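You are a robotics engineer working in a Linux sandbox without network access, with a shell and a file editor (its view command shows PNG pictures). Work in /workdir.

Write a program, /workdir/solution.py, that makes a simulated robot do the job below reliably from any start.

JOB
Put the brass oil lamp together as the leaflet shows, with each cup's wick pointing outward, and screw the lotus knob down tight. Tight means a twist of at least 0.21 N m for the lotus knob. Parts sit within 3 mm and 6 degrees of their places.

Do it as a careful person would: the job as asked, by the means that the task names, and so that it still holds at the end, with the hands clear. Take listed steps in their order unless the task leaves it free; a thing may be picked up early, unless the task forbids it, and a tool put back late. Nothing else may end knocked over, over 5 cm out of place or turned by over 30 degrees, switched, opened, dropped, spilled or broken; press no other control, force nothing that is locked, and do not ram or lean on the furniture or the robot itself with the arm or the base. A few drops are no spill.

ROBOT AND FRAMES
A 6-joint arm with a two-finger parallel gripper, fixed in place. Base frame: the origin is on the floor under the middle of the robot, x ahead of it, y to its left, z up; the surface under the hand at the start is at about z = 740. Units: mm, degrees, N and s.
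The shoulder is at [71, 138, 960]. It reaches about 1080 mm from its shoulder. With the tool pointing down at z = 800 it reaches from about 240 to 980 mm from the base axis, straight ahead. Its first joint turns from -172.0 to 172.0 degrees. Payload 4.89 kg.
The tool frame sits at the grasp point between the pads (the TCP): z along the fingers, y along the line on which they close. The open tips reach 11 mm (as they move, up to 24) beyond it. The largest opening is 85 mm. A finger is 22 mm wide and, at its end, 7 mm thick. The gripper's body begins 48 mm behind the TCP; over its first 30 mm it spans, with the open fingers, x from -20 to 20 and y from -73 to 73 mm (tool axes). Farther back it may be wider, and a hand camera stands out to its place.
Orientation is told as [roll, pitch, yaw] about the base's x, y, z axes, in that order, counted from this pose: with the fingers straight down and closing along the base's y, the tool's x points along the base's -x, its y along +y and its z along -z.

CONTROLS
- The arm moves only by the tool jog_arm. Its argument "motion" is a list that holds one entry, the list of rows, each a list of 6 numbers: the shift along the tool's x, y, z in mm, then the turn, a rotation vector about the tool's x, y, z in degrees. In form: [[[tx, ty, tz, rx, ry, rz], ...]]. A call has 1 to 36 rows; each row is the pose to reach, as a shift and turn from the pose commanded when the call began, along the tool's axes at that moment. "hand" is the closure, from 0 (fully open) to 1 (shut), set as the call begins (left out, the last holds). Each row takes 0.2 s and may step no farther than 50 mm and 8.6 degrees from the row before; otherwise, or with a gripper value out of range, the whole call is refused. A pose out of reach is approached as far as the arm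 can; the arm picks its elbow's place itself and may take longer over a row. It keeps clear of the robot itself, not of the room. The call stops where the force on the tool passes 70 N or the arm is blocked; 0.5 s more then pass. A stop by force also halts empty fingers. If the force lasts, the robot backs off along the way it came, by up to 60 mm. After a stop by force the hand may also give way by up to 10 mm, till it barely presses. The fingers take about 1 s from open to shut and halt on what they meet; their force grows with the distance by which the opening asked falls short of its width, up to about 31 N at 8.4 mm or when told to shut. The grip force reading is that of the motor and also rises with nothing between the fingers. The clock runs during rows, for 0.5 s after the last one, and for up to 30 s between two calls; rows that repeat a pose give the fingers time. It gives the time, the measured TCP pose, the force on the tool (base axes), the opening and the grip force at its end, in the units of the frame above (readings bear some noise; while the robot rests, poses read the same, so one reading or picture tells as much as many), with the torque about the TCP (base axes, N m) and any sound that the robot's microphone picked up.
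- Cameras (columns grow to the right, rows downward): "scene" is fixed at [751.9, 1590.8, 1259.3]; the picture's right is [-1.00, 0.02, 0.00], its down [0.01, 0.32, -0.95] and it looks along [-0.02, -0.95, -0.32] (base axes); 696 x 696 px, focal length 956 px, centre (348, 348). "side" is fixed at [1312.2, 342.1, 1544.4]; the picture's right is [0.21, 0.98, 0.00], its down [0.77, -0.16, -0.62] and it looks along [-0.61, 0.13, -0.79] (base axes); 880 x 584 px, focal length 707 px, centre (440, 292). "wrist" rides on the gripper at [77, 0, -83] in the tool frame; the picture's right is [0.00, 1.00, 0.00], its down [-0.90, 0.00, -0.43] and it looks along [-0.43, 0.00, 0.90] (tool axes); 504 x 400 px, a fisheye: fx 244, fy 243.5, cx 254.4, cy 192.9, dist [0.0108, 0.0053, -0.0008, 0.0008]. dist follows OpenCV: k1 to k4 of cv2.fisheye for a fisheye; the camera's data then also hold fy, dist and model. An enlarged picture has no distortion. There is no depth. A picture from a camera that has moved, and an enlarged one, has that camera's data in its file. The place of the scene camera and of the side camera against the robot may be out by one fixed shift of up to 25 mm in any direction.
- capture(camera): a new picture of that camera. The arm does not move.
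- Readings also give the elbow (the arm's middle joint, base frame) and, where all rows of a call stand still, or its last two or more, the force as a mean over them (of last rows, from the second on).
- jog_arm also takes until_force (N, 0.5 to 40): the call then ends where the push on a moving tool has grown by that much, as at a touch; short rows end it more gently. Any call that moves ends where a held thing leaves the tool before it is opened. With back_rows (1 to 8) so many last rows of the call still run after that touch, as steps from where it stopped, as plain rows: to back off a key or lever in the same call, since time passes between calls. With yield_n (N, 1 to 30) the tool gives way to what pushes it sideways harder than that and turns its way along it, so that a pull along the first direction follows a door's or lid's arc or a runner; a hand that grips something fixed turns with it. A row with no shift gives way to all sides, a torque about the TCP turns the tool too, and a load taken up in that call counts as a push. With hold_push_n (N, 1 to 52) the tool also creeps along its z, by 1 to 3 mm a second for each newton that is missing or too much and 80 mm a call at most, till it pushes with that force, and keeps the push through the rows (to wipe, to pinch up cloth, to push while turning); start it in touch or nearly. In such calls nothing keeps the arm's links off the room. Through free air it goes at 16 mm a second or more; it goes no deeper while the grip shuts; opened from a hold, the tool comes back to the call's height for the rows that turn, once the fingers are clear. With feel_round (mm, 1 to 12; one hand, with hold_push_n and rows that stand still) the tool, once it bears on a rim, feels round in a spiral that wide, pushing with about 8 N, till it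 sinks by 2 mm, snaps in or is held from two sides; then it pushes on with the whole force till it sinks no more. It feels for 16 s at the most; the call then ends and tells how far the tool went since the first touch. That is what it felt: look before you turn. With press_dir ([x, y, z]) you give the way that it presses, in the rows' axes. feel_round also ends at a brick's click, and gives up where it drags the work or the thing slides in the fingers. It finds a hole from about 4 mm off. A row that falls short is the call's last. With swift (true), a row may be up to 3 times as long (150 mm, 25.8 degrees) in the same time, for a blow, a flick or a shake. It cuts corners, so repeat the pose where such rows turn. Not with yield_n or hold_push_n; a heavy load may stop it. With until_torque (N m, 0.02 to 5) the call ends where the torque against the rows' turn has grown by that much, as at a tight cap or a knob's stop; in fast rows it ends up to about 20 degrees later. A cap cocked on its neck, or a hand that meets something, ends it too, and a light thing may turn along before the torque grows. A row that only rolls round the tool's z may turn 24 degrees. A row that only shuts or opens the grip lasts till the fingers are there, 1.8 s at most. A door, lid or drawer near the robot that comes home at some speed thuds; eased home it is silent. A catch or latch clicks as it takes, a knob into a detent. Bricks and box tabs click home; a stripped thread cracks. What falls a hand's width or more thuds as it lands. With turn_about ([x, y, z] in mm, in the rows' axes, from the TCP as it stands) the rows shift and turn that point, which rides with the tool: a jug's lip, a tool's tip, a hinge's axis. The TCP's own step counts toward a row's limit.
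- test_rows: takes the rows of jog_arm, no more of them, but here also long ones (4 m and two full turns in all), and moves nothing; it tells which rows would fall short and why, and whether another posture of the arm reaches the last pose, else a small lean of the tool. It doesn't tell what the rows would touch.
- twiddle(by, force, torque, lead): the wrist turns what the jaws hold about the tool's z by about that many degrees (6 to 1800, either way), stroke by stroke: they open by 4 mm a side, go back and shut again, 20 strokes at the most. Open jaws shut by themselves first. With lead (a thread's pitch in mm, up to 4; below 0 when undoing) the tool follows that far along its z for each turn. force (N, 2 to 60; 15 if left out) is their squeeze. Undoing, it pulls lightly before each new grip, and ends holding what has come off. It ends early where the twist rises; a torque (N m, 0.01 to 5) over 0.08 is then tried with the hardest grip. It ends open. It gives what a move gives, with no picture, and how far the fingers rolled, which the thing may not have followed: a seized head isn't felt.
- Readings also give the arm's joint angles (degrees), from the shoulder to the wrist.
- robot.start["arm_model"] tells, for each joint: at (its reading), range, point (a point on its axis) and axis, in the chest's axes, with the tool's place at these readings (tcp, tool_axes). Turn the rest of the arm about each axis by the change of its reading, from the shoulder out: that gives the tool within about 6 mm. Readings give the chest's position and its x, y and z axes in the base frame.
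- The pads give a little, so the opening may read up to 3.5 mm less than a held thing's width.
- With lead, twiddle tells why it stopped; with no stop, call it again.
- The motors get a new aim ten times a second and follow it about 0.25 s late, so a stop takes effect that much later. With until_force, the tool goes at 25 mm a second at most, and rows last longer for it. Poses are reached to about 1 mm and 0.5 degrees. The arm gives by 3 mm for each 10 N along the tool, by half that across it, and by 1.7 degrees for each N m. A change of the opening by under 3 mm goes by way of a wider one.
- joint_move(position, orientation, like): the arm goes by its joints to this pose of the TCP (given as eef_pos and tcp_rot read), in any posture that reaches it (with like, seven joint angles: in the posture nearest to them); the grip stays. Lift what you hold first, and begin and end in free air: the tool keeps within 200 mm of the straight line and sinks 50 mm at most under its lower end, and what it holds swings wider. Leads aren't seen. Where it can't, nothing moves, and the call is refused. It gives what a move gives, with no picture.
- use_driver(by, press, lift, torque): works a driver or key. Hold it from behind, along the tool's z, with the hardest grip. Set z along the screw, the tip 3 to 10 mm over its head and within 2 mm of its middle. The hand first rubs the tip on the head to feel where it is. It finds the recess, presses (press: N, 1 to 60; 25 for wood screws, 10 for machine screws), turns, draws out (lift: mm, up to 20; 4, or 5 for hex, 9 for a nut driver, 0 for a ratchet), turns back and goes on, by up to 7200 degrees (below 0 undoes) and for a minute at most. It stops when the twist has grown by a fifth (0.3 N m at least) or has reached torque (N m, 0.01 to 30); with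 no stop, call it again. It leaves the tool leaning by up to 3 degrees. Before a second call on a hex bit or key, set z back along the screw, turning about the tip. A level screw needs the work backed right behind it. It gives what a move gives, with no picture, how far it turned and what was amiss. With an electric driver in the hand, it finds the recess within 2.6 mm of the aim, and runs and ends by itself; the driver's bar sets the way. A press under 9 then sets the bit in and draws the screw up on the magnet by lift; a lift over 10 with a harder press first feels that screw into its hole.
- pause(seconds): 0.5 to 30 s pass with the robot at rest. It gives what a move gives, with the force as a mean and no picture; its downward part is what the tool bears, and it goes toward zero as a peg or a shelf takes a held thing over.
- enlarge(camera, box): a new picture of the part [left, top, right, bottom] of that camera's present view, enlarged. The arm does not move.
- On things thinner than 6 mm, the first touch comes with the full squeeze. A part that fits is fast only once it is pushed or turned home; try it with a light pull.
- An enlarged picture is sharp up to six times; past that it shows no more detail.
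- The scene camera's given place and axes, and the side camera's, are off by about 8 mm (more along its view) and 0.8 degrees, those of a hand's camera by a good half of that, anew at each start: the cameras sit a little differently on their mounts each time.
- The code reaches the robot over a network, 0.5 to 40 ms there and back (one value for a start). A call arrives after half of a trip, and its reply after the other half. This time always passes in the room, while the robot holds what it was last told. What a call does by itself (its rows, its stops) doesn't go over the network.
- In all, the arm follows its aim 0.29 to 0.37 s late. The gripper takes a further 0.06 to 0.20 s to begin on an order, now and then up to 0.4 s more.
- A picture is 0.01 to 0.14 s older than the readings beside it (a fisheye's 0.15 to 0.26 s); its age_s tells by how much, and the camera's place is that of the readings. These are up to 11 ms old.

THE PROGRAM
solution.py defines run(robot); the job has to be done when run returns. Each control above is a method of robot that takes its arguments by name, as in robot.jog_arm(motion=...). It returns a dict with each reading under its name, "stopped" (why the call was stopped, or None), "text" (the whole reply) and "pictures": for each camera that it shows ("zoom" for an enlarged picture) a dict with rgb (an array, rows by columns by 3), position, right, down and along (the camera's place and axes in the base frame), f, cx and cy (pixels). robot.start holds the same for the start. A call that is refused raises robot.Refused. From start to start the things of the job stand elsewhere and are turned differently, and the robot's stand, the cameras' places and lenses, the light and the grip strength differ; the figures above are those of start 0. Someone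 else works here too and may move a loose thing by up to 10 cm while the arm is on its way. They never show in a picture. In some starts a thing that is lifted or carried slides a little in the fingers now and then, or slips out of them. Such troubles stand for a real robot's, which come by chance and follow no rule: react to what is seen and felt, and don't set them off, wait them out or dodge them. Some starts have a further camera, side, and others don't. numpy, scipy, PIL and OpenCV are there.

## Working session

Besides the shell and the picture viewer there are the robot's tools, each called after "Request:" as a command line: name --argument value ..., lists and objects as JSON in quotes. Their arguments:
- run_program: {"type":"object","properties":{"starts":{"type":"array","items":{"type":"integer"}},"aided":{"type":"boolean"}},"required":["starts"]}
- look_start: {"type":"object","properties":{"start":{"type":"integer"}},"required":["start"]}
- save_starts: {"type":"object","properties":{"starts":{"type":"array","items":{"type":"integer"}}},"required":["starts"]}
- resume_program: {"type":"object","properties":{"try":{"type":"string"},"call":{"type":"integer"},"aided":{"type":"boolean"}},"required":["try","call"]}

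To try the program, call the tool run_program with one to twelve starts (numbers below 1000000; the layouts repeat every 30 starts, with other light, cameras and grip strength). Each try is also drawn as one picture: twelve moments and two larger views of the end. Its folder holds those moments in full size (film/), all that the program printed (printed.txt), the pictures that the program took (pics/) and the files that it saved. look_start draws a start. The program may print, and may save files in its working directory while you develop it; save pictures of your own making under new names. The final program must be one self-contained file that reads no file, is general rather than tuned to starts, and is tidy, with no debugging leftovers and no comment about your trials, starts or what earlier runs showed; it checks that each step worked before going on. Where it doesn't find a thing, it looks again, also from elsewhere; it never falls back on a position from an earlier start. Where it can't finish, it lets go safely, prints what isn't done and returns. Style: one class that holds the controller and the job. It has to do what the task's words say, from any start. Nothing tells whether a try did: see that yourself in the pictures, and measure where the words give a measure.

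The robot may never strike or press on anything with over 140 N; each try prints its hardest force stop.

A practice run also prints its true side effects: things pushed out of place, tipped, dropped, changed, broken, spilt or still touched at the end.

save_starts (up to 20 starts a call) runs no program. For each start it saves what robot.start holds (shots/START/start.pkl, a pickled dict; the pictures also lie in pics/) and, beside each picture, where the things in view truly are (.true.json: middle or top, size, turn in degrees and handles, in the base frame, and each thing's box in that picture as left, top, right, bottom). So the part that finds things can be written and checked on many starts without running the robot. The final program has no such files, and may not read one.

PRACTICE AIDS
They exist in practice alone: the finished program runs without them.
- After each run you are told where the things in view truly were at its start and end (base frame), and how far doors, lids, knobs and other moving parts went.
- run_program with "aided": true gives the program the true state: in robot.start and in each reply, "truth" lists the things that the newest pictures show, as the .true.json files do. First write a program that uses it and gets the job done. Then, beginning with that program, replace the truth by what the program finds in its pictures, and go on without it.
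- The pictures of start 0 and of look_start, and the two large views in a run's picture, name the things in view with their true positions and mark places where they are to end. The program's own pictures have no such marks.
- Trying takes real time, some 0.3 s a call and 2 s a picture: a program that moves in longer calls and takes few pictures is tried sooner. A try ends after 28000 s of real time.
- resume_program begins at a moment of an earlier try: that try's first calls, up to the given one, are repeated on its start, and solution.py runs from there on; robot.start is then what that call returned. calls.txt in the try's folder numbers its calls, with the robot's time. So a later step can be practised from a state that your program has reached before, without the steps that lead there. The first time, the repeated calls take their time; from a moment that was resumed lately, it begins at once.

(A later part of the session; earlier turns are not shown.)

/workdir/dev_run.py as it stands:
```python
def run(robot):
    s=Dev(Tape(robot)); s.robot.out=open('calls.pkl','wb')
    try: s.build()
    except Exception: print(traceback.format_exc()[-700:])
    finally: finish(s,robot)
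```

```bash
cd /workdir; ls; wc -l geo.py vis.py job.py dev.py dev_run.py; cat mk.sh; cat geo.py
```

```text
base.py
cal.py
calls.py
changes.py
ctl.py
det.py
dev.py
dev_drop.py
dev_run.py
dev_survey.py
dev_x.py
ed.py
exp.py
exp_views.py
feas.py
feas2.py
feas3.py
feas4.py
fkchk.py
geo.py
h1.txt
h2.txt
harness.py
held.pkl
held_data.py
job.py
kin.py
leaf.py
leaflets.pkl
mk.sh
mont.py
mounts.pkl
moved.py
off.py
old
ov.py
pics
prof.py
prof2.py
rect.py
replay.py
rp.py
runs
shots
slides.py
sol25.py
solution.py
st.py
st2.py
start0
stereo_fn.py
stock_off.py
stocks
summ.py
summ2.py
t1.py
t10.py
t11.py
t12.py
t13.py
t14.py
t15.py
t16.py
t17.py
t18.py
t19.py
t2.py
t20.py
t21.py
t21b.py
t22.py
t23.py
t24.py
t25.py
t26.py
t27.py
t28.py
t29.py
t3.py
t30.py
t31.py
t32.py
t33.py
t34.py
t35.py
t36.py
t37.py
t38.py
t39.py
t4.py
t40.py
t41.py
t42.py
t43.py
t44.py
t45.py
t46.py
t47.py
t48.py
t49.py
t5.py
t50.py
t51.py
t52.py
t6.py
t7.py
t8.py
t9.py
tile.py
v
vis.py
when.py
  154 geo.py
  368 vis.py
  964 job.py
  106 dev.py
    5 dev_run.py
 1597 total
cat geo.py vis.py job.py dev.py dev_run.py > solution.py; python3 -c "import solution"
"""Puts the brass oil lamp together as its leaflet shows and screws the lotus knob tight."""
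from collections import Counter
from contextlib import suppress
from copy import deepcopy
from functools import partial
from itertools import product
from types import SimpleNamespace

import cv2
import numpy as np
from scipy.ndimage import distance_transform_edt, maximum_filter
from scipy.spatial import ConvexHull, cKDTree
from scipy.spatial.transform import Rotation

UP = np.array([0, 0, 1.])
DOWN = np.diag([-1., 1, -1])
SHOULDER = np.array([60, 0, 960.])
TABLE = 740.


class Record(SimpleNamespace):
    """A bundle of named values that equals only itself."""
    __eq__, __ne__ = object.__eq__, object.__ne__


# ---------------------------------------------------------------- the robot's geometry

def turn(vector):
    return Rotation.from_rotvec(vector, degrees=True).as_matrix()


def rotvec(axes):
    return Rotation.from_matrix(axes).as_rotvec(degrees=True)


def wrap(angle):
    return (np.asarray(angle) + 180) % 360 - 180


def bearing(vector):
    return np.degrees(np.arctan2(vector[..., 1], vector[..., 0]))


def heading(angle):
    angle = np.radians(angle)
    return np.stack([np.cos(angle), np.sin(angle), 0 * angle], -1)


def span(vector):
    """Length of a vector as seen from above."""
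    return np.hypot(vector[..., 0], vector[..., 1])


def tool_axes(yaw, tilt):
    """Tool axes with the fingers leaning by tilt towards the bearing yaw and the camera behind them."""
    yaw, tilt = np.broadcast_arrays(yaw, tilt)
    return Rotation.from_euler('ZY', np.stack([yaw, -tilt], -1), degrees=True).as_matrix() @ DOWN


def posture(places, axes):
    """For tool poses: swing, elbow and roll angles, and the arm's links as balls (centres, radii)."""
    z = axes[:, :, 2]
    wrist = places - 242 * z - SHOULDER
    swing = bearing(wrist) - np.degrees(np.arcsin(np.clip(134 / span(wrist), -1, 1)))
    out, side = heading(swing), heading(swing + 90)
    link = np.cross(z, side)
    link /= np.linalg.norm(link, axis=1, keepdims=True)
    fore = wrist - 100 * link
    r, h = (fore * out).sum(1), fore[:, 2]
    bend = np.arccos(np.clip((r * r + h * h - 425 ** 2 - 392 ** 2) / (2 * 425 * 392), -1, 1))
    lean = np.arctan2(r, h) - np.arctan2(392 * np.sin(bend), 425 + 392 * np.cos(bend))
    elbow = 425 * (np.sin(lean)[:, None] * out + np.cos(lean)[:, None] * UP)
    x = axes[:, :, 0]
    roll = np.arctan2((np.cross(x, link) * z).sum(1), -(link * x).sum(1))
    end = fore - 127 * side
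    links = [(138 * side, elbow + 138 * side, 45, 16), (elbow + 138 * side, elbow + 152 * side, 87, 2),
             (elbow + 7 * side, elbow + 70 * side, 62, 2), (elbow + 7 * side, end, 38, 16), (end, end, 66, 1),
             (fore, wrist, 60, 3), (wrist, wrist + 110 * z, 42, 6)]
    centres = np.concatenate([np.linspace(a, b, n, axis=1) for a, b, _, n in links], 1) + SHOULDER
    radii = np.concatenate([np.full(n, radius) for _, _, radius, n in links])
    return swing, np.degrees(bend), np.degrees(roll), centres, radii


def finger_tip(width):
    """How far the finger tips reach beyond the TCP at this opening."""
    return np.sqrt(57.5 ** 2 - (width / 2 - 5.5) ** 2) - 33


def hand(width):
    """The hand as balls in the tool frame: x, y, z, radius and the room wanted round each."""
    y, tip = width / 2, finger_tip(width)
    knuckle = (y + 26, tip - 51)
    bars = []
    for s in (-1, 1):
        bars += [((x, s * (y + 3.5), tip - 3.5), (x, s * (y + 3.5), tip - 17), 3.5, 5) for x in (-7.5, 0, 7.5)]
        for x in (-6, 6):
            bars += [((x, s * (y + 6.5), tip - 24), (x, s * (y + 8), tip - 44), 7, 6),
                     ((x, s * (y + 16), tip - 47), (x, s * knuckle[0], knuckle[1]), 7, 8),
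                     ((x, s * knuckle[0], knuckle[1] - 12), (x, s * 60, -80), 9, 8)]
        bars += [((x, s * (y + 8), tip - 44), (x, s * 16, -66), 6, 6) for x in (-14, 14)]
    bars += [((0, -24, -82), (0, 24, -82), 22, 6), ((0, 0, -112), (0, 0, -130), 39, 6),
             ((-49, -12, -87), (-49, 12, -87), 5, 6), ((-39, 0, -99), (-39, 0, -106), 17, 6),
             ((82, 0, -94), (82, 0, -95), 19, 8), ((40, 0, -117), (66, 0, -104), 10, 8)]
    return np.array([(*p, radius, room) for a, b, radius, room in bars
                     for p in np.linspace(a, b, 2 + int(np.linalg.norm(np.subtract(a, b)) / radius / 1.6))])


def leg(start, end, mm=32, degrees=7):
    """Poses from start to end, swinging round the robot and rolling the way that the wrist allows."""
    (p0, a0), (p1, a1) = start, end
    swing, _, roll, _, _ = posture(np.array([p0, p1]), np.array([a0, a1]))
    spin = bearing(a1[:, 1]) - bearing(a0[:, 1])
    spin += 360 * np.round((wrap(swing[1] - swing[0]) - (roll[1] - roll[0]) - spin) / 360)
    lean = rotvec(turn(-spin * UP) @ a1 @ a0.T)
    polar = np.array([(span(p - SHOULDER), bearing(p - SHOULDER), p[2]) for p in (p0, p1)])
    change = polar[1] - polar[0]
    change[1] = wrap(change[1])
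    length = np.linalg.norm(change * [1, np.radians(polar[:, 0].max()), 1])
    count = int(1 + max(length / mm, np.hypot(spin, np.linalg.norm(lean)) / degrees))
    share = np.arange(1, count + 1)[:, None] / count
    radius, angle, z = (polar[0] + share * change).T
    places = SHOULDER * [1, 1, 0] + radius[:, None] * heading(angle) + z[:, None] * UP
    return places, turn(share * spin * UP) @ turn(share * lean) @ a0


def path(poses, step):
    legs = [leg(a, b, mm=step, degrees=step / 4) for a, b in zip(poses, poses[1:])]
    return np.concatenate([p for p, _ in legs]), np.concatenate([a for _, a in legs])


def find_route(start, end, margin):
    """The shortest of many ways between two poses whose margin is good, else the best to be had: (poses, margin)."""
    best, best_margin = [start, end], margin([start, end], 12)
    if best_margin > -.1:
        return best, best_margin
    random, (places, axes), routes = np.random.default_rng(0), leg(start, end, mm=10, degrees=2), []
    for bold in np.linspace(0, 1, 250):
        top, route = max(start[0][2], end[0][2]) + random.uniform(-20, 40 + 170 * bold), [start, end]
        for i, j in np.sort(random.beta(.35, .35, (2, 2)) * (len(places) - 1), 0).round().astype(int):
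            via = places[i] + random.normal(0, 110 * bold ** 2, 3) * [1, 1, 0]
            route.insert(-1, (via + (top - via[2]) * min(random.uniform(0, 3), 1) * UP, axes[j if bold > .5 else i]))
        routes.append(route)
    routes.sort(key=lambda route: np.linalg.norm(np.diff([place for place, _ in route], axis=0), axis=1).sum())
    best_margin = -np.inf
    for i in range(700):
        size = random.uniform(.2, 1)
        route = routes[i] if i < len(routes) else [start, *((
            place + random.normal(0, 30 * size, 3), turn(random.normal(0, 8 * size, 3)) @ frame)
            for place, frame in best[1:-1]), end]
        if margin(route, 60) > best_margin and (found := margin(route, 12)) > best_margin:
            best, best_margin = route, found
        if best_margin > -.1 - i / 3000:
            break
    return best, best_margin
```

```bash
cd /workdir; cat vis.py
```

```text
# ---------------------------------------------------------------- the kit

def circle(radius, height, count=16):
    return radius * heading(np.arange(count) * 360 / count) + height * UP


def lathe(profile, sides=48):
    """Convex pieces of a turned body, given as (radius, height) corners from the bottom up."""
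    rings = [circle(radius, height, sides) for radius, height in profile]
    step = np.diff(np.array(profile, float), axis=0)
    hollow = step[:-1, 0] * step[1:, 1] - step[:-1, 1] * step[1:, 0] < 0
    cuts = [0, *(np.flatnonzero(hollow) + 1), len(profile) - 1]
    return [np.vstack(rings[a:b + 1]) for a, b in zip(cuts, cuts[1:])]


def thinned(points, cell):
    return points[np.unique(np.round(points / cell), axis=0, return_index=True)[1]]


def kind(shape, width=0, floor=0, girth=0, belly=0, rests=(), force=15):
    """A sort of part, made of convex pieces.

    Standing, it is gripped where it has this width, with the pads down to the height floor. Fallen, it may rest at one
    of these tilts and is gripped at the height belly, where it has this girth. Tilted less than steady, it stands up.
    It is carried with this grip force.
    """
    skin = []
    for piece in shape:
        n = int(np.ptp(piece, axis=0).max() / 3) + 1
        blend = np.array([(i, j, n - i - j) for i in range(n + 1) for j in range(n + 1 - i)]) / n
        skin.append((blend @ piece[ConvexHull(piece).simplices]).reshape(-1, 3))
    skin = thinned(np.vstack(skin), 3)
    height = max(piece[:, 2].max() for piece in shape)
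    steady = np.degrees(np.arctan2(span(skin[skin[:, 2] < .5]).max(), height / 2))
    return Record(shape=shape, skin=skin, height=height, width=width, floor=floor, girth=girth, belly=belly,
                  rests=rests, steady=steady, force=force)


def grip_pose(kind, yaw, tilt):
    """The tool's pose, counted from a standing part's base, in which the pads hold it."""
    axes, (ahead, down, _) = tool_axes(yaw, tilt), 11 * heading(abs(tilt))
    tips = (kind.floor + down) * UP + np.clip(tilt / 4.6, 1 - ahead, ahead - 1) * heading(yaw)
    return tips - finger_tip(kind.width) * axes[..., 2], axes


COLLAR, LONG_STEM, RING, CARRIER, CUP = 'bell collar', 'long stem', 'wide ring', 'five-armed carrier', 'oil cup'
SHORT_STEM, BOWL, BEAD, KNOB = 'short stem', 'top bowl', 'small bead', 'lotus knob'
ORDER = [COLLAR, LONG_STEM, RING, CARRIER, *[CUP] * 5, SHORT_STEM, BOWL, BEAD, KNOB]
ROD_TOP, PEG_REACH, PEG_SEAT, PEG_TOP = 230, 64.1, 4.1, 13.1
ROD = np.vstack([circle(4, z, 8) for z in range(30, ROD_TOP + 1, 2)])
ARM = [np.array([(x, y, z) for x in (10, PEG_REACH) for y in (-3.9, 3.9) for z in (0, 4.6)]),
       *(piece + [PEG_REACH, 0, 0]
         for piece in lathe([(11.2, 0), (11.2, PEG_SEAT), (3.1, PEG_SEAT), (3.1, PEG_TOP)], 24))]
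SPOUT = np.array([(15.3, -9.5, 26), (15.3, 9.5, 26), (31.5, 0, 26), (17.8, 0, 17.5)])
SPOUT_FLANKS = np.array([(x, y, 26) for x in (19.5, 21, 22.5) for y in (-4.3, -3.2, 3.2, 4.3)])
WICK = np.array([(x, y, 27.5) for x in (15, 18, 20, 22, 24) for y in (-1.3, 0, 1.3)])
SPOKES = np.vstack([circle(radius, 3, 5) for radius in range(25, 71, 5)])
CROWN = np.vstack([circle(radius, z, 100) for radius in (30, 55, 80, 92) for z in (122, 137, 152)])
FOOT = kind(lathe([(63.7, 0), (64, 4.7), (58.5, 6), (58.5, 10.5), (56, 13), (45, 15), (45, 18), (24.5, 25),
                   (24.5, 30)]))
STRANGER = kind(lathe([(27, 0), (27, 60)]))
KIT = {
    COLLAR: kind(lathe([(21.9, 0), (21.9, 9.4), (10.7, 18.7), (13, 21), (13, 24)]),
                 width=44, floor=.5, girth=44, belly=5, rests=(90, 125, 180)),
    LONG_STEM: kind(lathe([(12.8, 0), (12.8, 2.9), (8.7, 6.1), (14.8, 15.5), (14.4, 19.5), (9.3, 30), (9.3, 44.4),
                           (12.8, 47.2), (12.8, 50)]), width=26, floor=32, girth=29, belly=17, rests=(92, 180)),
    RING: kind(lathe([(11, 0), (19.6, 4.2), (19.8, 14), (10.8, 18)]),
               width=40, floor=1, girth=40, belly=9, rests=(30, 90)),
    CARRIER: kind(lathe([(13.9, 0), (13.9, 6.6), (11.5, 8.6), (11.5, 22)])
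                  + [piece @ turn(72 * k * UP).T for k in range(5) for piece in ARM],
                  width=24, floor=9, girth=24, belly=18, rests=(180,), force=40),
    CUP: kind(lathe([(10.8, 0), (10.8, 2), (7.8, 5.1), (8.8, 9.3), (17.8, 15.3), (18, 26)]) + [SPOUT],
              width=36, floor=11, girth=36, belly=21, rests=(65, 90, 180)),
    SHORT_STEM: kind(lathe([(11.9, 0), (11.9, 2.8), (8.3, 5.9), (8.3, 30.4), (11.9, 33), (11.9, 36)]),
                     width=24, floor=21, girth=24, belly=33, rests=(90,)),
    BOWL: kind(lathe([(18, 0), (31, 6), (38.8, 12), (38.6, 14), (10.2, 14), (10.2, 26)]),
               width=21, floor=15, girth=77, belly=13, rests=(20, 157, 180), force=25),
    BEAD: kind(lathe([(9, 0), (12.3, 3), (12.3, 11), (9, 14)]), width=25, floor=1, girth=25, belly=7, rests=(90,)),
    KNOB: kind(lathe([(11.1, 0), (11.1, 12.4), (8.2, 12.7), (14, 19), (14.2, 30.9), (5, 45), (1.1, 53)]),
               width=28, floor=15, girth=29, belly=25, rests=(88, 120)),
}

# A leaflet is an A3 board that leans back over a flat sole. Its frame lies under the middle of the top edge, x ahead.
LEAN, LEAFLET_TOP = heading(61), 265
BOARD = np.array([((LEAFLET_TOP - z) * LEAN[0] / LEAN[1], y, z) for z in range(3, 274, 5) for y in range(-220, 221, 5)])
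SOLE = np.array([(x, y, 3) for x in range(-46, 147, 8) for y in range(-212, 213, 8)])
PRINT = BOARD[(np.abs(BOARD[:, 1]) < 200) & (BOARD[:, 2] > 15)][::2]
PINCHES = [Record(at=np.array([2, y, LEAFLET_TOP - 4]), axes=turn([0, -29, 0]) @ tool_axes(yaw, 0))
           for y in (0, -80, 80, -150, 150) for yaw in (-90, 90)]


def off_sole(points):
    """How far points, given in a leaflet's frame, lie outside its sole as seen from above."""
    return np.maximum(np.abs(points[..., 0] - 50) - 97, np.abs(points[..., 1]) - 210)


def glide(leaflet, axes, place):
    """The frames and places that a leaflet passes as it slides to a pose."""
    share = np.linspace(0, 1, 30)[:, None]
    turns = turn(share * rotvec(axes @ leaflet.axes.T))
    return turns @ leaflet.axes, leaflet.place + share * (place - leaflet.place)


# ---------------------------------------------------------------- pictures

ANY_WAY = np.eye(6)  # ways in which a fit may move a thing: shifts along and turns about x, y and z
SHIFT, SHIFT_AND_TURN = ANY_WAY[:2], ANY_WAY[[0, 1, 5]]


def view_of(picture):
    """A picture with its camera; for each pixel how yellow it is, also as a tint, and how like brass (0 to 1)."""
    rgb = picture['rgb'].astype(np.float32)
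    yellow = rgb[..., 1] - rgb[..., 2]
    tint = yellow / (rgb.sum(2) + 12)
    axes = Rotation.from_matrix(np.array([picture[k] for k in ('right', 'down', 'along')], float)).as_matrix()
    return Record(grey=rgb.mean(2), yellow=yellow, tint=tint, brass=np.clip((tint - .09) / .08, 0, 1),
                  eye=np.array(picture['position'], float), axes=axes, dist=picture.get('dist'),
                  f=np.array([picture['f'], picture.get('fy', picture['f'])]),
                  centre=np.array([picture['cx'], picture['cy']]))


def project(view, points):
    p = (points - view.eye) @ view.axes.T
    if view.dist is None:
        return view.centre + view.f * p[..., :2] / np.maximum(p[..., 2:], 1)
    aside = span(p)[..., None] + 1e-9
    angle = np.arctan2(aside, p[..., 2:])
    return view.centre + view.f * p[..., :2] / aside * angle * np.polyval([*view.dist[::-1], 1], angle ** 2)


def sample(image, pixels):
    """The image's values at these places; nan outside it."""
    pixels = (pixels - .5).astype(np.float32)
    grid = pixels[:, None] if pixels.ndim == 2 else pixels
    return cv2.remap(image, grid, None, cv2.INTER_LINEAR, borderValue=np.nan).reshape(pixels.shape[:-1])


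def blank_out(view, centres, radii=2.5):
    """Marks as unknown what lies behind these balls or outside a fisheye's round."""
    hidden = np.full(view.grey.shape, view.dist is not None, np.uint8)
    if view.dist is not None:
        cv2.circle(hidden, view.centre.astype(int).tolist(), int(1.06 * view.f[0]), 0, -1)
    radii = np.broadcast_to(radii, len(centres))
    ahead = (centres - view.eye) @ view.axes[2] > radii + 10
    centres, radii = centres[ahead], radii[ahead, None] + 2
    middles = project(view, centres)
    sizes = np.max([span(project(view, centres + radii * axis) - middles) for axis in view.axes[:2]], 0)
    for middle, size in zip(middles.astype(int).tolist(), sizes):
        cv2.circle(hidden, middle, int(1.1 * size), 1, -1)
    view.brass[hidden > 0] = view.grey[hidden > 0] = np.nan


def shows(view, place):
    """Whether a small thing that stands at a place is wholly in view."""
    return not np.isnan(sample(view.brass, project(view, place + np.r_[circle(22, 0, 8), circle(18, 35, 8)]))).any()


def outline(view, shape, axes, place, count=160):
    """Points of a shape that lie on its silhouette (in its own frame), and their normals in the picture."""
    hulls = []
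    for piece in shape:
        pixels = project(view, piece @ axes.T + place)
        order = cv2.convexHull(pixels.astype(np.float32), returnPoints=False)[:, 0]
        hulls.append((piece[np.r_[order, order[0]]], pixels[np.r_[order, order[0]]]))
    every = np.vstack([pixels for _, pixels in hulls])
    low, size = every.min(0), np.ptp(every, axis=0).max() + 1e-6
    covered = np.zeros((256, 256), np.uint8)
    points, spots, normals = [], [], []
    for corners, pixels in hulls:
        pixels = (pixels - low) * 240 / size + 8
        cv2.fillConvexPoly(covered, np.round(pixels * 16).astype(np.int32), 1, shift=4)
        edge = np.diff(pixels, axis=0)
        length = span(edge) + 1e-9
        arc = np.r_[0, np.cumsum(length)]
        steps = np.arange(0, arc[-1], 770 / count)
        i = np.searchsorted(arc, steps, 'right') - 1
        share = ((steps - arc[i]) / length[i])[:, None]
        points.append(corners[i] + share * (corners[i + 1] - corners[i]))
        spots.append(pixels[i] + share * edge[i])
        normals.append(edge[i, ::-1] * [1, -1] / length[i, None])
    points, spots, normals = map(np.vstack, (points, spots, normals))
    column, row = np.round(spots + 2 * normals).astype(int).T
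    free = covered[row, column] == 0
    return points[free], normals[free]


def brass_edges(view, pixels, normals, reach):
    """How far out along each normal the brass ends (pixels); nan where it doesn't within reach."""
    steps = np.arange(-reach - 4, reach + 4.1, .5)
    line = pixels[:, None] + steps[:, None] * normals[:, None]
    brass, yellow = sample(view.brass, line), np.nan_to_num(sample(view.yellow, line))
    total, unknown = np.nancumsum(brass, 1), np.cumsum(np.isnan(brass), 1)
    i = np.arange(8, len(steps) - 8)
    drop = (total[:, i - 1] - total[:, i - 7] - total[:, i + 6] + total[:, i]) / 6
    drop *= unknown[:, i + 8] == unknown[:, i - 8]
    best, rows = np.argmax(drop - .25 * np.abs(steps[i]) / reach, 1), np.arange(len(pixels))
    near = i[best, None] + np.arange(-5, 6)
    fall = np.maximum(-np.diff(yellow[rows[:, None], near], axis=1), 0) ** 2 + 1e-9
    offset = (fall * (steps[near[:, 1:]] - .25)).sum(1) / fall.sum(1)
    return np.where(drop[rows, best] > .45, offset, np.nan)


def measure(view, rim, axes, place, reach):
    """For the outline points in view: place, direction of measure, offset of the edge (mm) and its likely error."""
    corners, normals = rim
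    points = corners @ axes.T + place
    pixels = project(view, points)
    shown = ~np.isnan(sample(view.brass, pixels))
    if not shown.any():
        return np.zeros((0, 3)), np.zeros((0, 3)), np.zeros(0), np.zeros(0)
    points, pixels, normals = points[shown], pixels[shown], normals[shown]
    way = np.stack([((project(view, points + step) - pixels) * normals).sum(1) for step in np.eye(3) / 10], 1) * 10
    scale = np.linalg.norm(way, axis=1)
    offset = brass_edges(view, pixels, normals, int(np.clip(reach * np.median(scale) + 1, 2, 120)))
    return points, way / scale[:, None], offset / scale, np.hypot(.35, .45 / scale)


def solve(matrix, values, errors, spread, stiffness, rest=0.):
    """Least squares that ignores values further off than about spread; stiffness pulls the result towards rest."""
    known = ~np.isnan(values)
    matrix, values, errors = matrix[known], values[known], errors[known]
    result = np.zeros(matrix.shape[1])
    for wider in (4, 2, 1, 1, 1):
        weighted = matrix.T / errors ** 2 / (1 + ((values - matrix @ result) / (wider * spread)) ** 2) ** 2
        result = np.linalg.solve(weighted @ matrix + np.diag(stiffness), weighted @ values + stiffness * rest)
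    return result


def fit(views, shape, axes, place, free=SHIFT, reaches=(6, 3, 1.5), count=160):
    """Moves a shape in the free ways onto the brass outlines: (axes, place, the share of it that matches)."""
    rims = None
    if not views:
        return axes, place, 0.
    for reach in reaches:
        if rims is None or free[:, 3:].any():
            rims = [outline(view, shape, axes, place, count) for view in views]
        points, way, offset, error = map(np.concatenate, zip(
            *[measure(view, rim, axes, place, reach) for view, rim in zip(views, rims)]))
        if len(offset) < 25:
            return axes, place, 0.
        matrix = np.c_[way, np.radians(np.cross(points - place, way))] @ free.T
        step = solve(matrix, offset, error, reach / 3, np.full(len(free), .2))
        axes, place = turn(step @ free[:, 3:]) @ axes, place + step @ free[:, :3]
    return axes, place, np.nan_to_num(np.exp(-((offset - matrix @ step) / error) ** 2 / 2)).mean()


def brassiness(views, points):
    """The share of the views that show brass at each point."""
    values = np.array([sample(view.brass, project(view, points)) for view in views])
    return np.nansum(values, 0) / np.maximum((~np.isnan(values)).sum(0), min(len(views), 3))


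def best_turn(views, axes, place, angles, brass, other):
    """Of these turns of a part, the one that best puts one set of its points on brass and the other off it."""
    turns = (axes @ turn(angles[:, None] * UP)).swapaxes(1, 2)
    scores = brassiness(views, place + brass @ turns).mean(1) - brassiness(views, place + other @ turns).mean(1)
    good = scores >= scores.max() - .05
    good &= np.abs(wrap(angles - angles[scores.argmax()])) < 15
    return axes @ turn(bearing(heading(angles[good]).mean(0)) * UP)


def best_shift(views, points, place):
    """The place near the given one at which these points lie best on brass, and how well."""
    x, y = np.mgrid[-21:22:3, -21:22:3]
    places = place + np.c_[x.ravel(), y.ravel(), 0 * x.ravel()]
    scores = brassiness(views, places[:, None] + thinned(points, 7)).mean(1) - (span(places - place) / 70) ** 2
    return places[scores >= scores.max() - .02].mean(0), scores.max()


def fit_part(views, name, axes, place, free=SHIFT, reaches=(6, 3, 1.5)):
    """Fits one sort of part to the views, with the way that its arms or its wick point: (axes, place, match)."""
    shape = KIT[name].shape
    if name == CARRIER and views:
        axes = best_turn(views, axes, place, np.arange(-36., 36, 2), SPOKES, SPOKES @ turn(36 * UP))
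        return fit(views, shape, axes, place, np.r_[free, [[0, 0, 0, *axes[:, 2]]]], reaches, 300)
    if name == CUP and views:
        axes, place, _ = fit(views, shape[:-1], axes, place, free, reaches)
        beside = WICK if axes[2, 2] > .9 else np.vstack([SPOUT_FLANKS @ turn(a * UP) for a in (-50, 50)])
        axes, reaches = best_turn(views, axes, place, np.arange(0., 360), SPOUT_FLANKS, beside), reaches[-1:]
    axes, place, match = fit(views, shape, axes, place, free, reaches)
    return axes, place, match * (1.25 if name == KNOB else 1)  # the knob's flutes stray from its round model


def fit_tumbled(views, name, place):
    """Fits a part that may stand, lie or lean near a place in any way: (axes, place, match)."""
    kind, guesses = KIT[name], []
    skin = kind.skin[span(kind.skin) < 19] if name == CUP else kind.skin
    for tilt in (0, *kind.rests):
        for way in np.arange(0, 360, 15 if tilt % 180 else 360):
            axes = turn(tilt * heading(way))
            points = skin @ axes.T
            base = place - np.r_[points.mean(0)[:2], points[:, 2].min()]
            guesses.append((tilt % 180, axes, *best_shift(views, points, base)))
    guesses.sort(key=lambda guess: (guess[0] > 0, -guess[3]))
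    return max((fit_part(views, name, axes, base, ANY_WAY, (8, 6, 4, 3, 2, 1.5)) for _, axes, base, _ in guesses[:8]),
               key=lambda found: found[2])


def foot_scores(views, places):
    """How much a broad round brass foot seems to stand at each place."""
    inner, outer = np.r_[circle(56, 8), circle(36, 22, 8)], np.r_[circle(78, 8), circle(25, 62, 8)]
    return brassiness(views, places[:, None] + inner).mean(1) - brassiness(views, places[:, None] + outer).mean(1)


def stereo(a, b):
    """Points in space from two fisheye views that lie side by side."""
    base = np.linalg.norm(b.eye - a.eye)
    along = (b.eye - a.eye) / base
    across = np.cross(a.axes[2], along)
    across /= np.linalg.norm(across)
    step = 1 / 260
    swing, aside = np.mgrid[-.95:.95:step, -1.45:1.1:step][..., None]
    rays = np.cos(swing) * np.cross(along, across) + np.sin(swing) * across + np.tan(aside) * along
    left, right = (sample(110 * np.sqrt(v.grey / np.nanmean(v.grey)), project(v, v.eye + rays)) for v in (a, b))
    matcher = cv2.StereoSGBM_create(0, 96, 5, P1=100, P2=900, disp12MaxDiff=1, uniquenessRatio=12,
                                    speckleWindowSize=60, speckleRange=1, mode=cv2.STEREO_SGBM_MODE_HH)
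    shift = matcher.compute(*(np.nan_to_num(g).clip(0, 255).astype(np.uint8) for g in (left, right))) / 16
    row, column = np.indices(shift.shape)
    right = sample(right, np.dstack([column - shift, row]) + .5)
    left, right = (cv2.Sobel(cv2.GaussianBlur(g, (3, 3), .7), -1, 1, 0) / 8 for g in (left, right))
    both, one, other = (cv2.GaussianBlur(g, (7, 7), 1.8) for g in (left * right, left * left, right * right))
    sure = (shift > 4) & (both > .85 * np.sqrt(one * other)) & (np.abs(left) > 1)
    return a.eye + rays[sure] * base / (np.tan(aside[sure]) - np.tan(aside[sure] - step * shift[sure, None]))


def crowded(points, radius, count):
    """The points that have so many neighbours within a radius."""
    return points[cKDTree(points).query_ball_point(points, radius, return_length=True) >= count]


def agreed(clouds, low, high):
    """The points between two heights that at least two clouds have in common, without the stray ones."""
    clouds = [thinned(cloud[(cloud[:, 2] > low) & (cloud[:, 2] < high)], 3) for cloud in clouds]
    cloud = np.vstack(clouds)
    votes = sum(cKDTree(other).query(cloud, distance_upper_bound=8)[0] < 8 for other in clouds)
    return thinned(crowded(cloud[votes >= 2], 12, 10), 5)


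def find_leaflet(cloud, foot):
    """The leaflet that has most points in a cloud, or None. Of one seen in part, the end near the foot is trusted."""
    high = cloud[cloud[:, 2] > foot[2] + 45]
    if len(high) < 400:
        return None
    a, b, c = high[np.random.default_rng(0).integers(len(high), size=(3, 1500))]
    normal = np.cross(b - a, c - a)
    normal /= np.linalg.norm(normal, axis=1, keepdims=True) + 1e-9
    leaning = np.abs(np.abs(normal[:, 2]) - LEAN[0]) < .08
    planes = zip(a[leaning], normal[leaning])
    middle, normal = max(planes, key=lambda plane: (np.abs((high - plane[0]) @ plane[1]) < 4).sum(), default=(a[0], UP))
    for _ in range(10):
        edge = heading(bearing(normal) + 90)
        on = high[(np.abs((high - middle) @ normal) < 5) & (np.abs((high - middle) @ edge) < 230)]
        on = on[np.argsort(on @ edge)]
        on = max(np.split(on, np.flatnonzero(np.diff(on @ edge) > 25) + 1), key=len)
        if len(on) < 80:
            return None
        middle = on.mean(0)
        normal = np.linalg.svd(on - middle, full_matrices=False)[2][2]
    if len(on) < 400 or np.ptp(on[:, 2]) < 70 or abs(abs(normal[2]) - LEAN[0]) > .08:
        return None
    axes = turn(bearing(normal * normal[2]) * UP)
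    x, _, z = (middle - foot) @ axes
    near, far = sorted(np.percentile((on - foot) @ axes[:, 1], [.3, 99.7]), key=abs)
    y = near + np.sign(far - near) * max(abs(far - near) / 2, 208)
    place = foot + axes @ [x - (LEAFLET_TOP - z) * LEAN[0] / LEAN[1], y, 0]
    return Record(name='leaflet', axes=axes, place=place, skin=np.r_[BOARD, SOLE])
```

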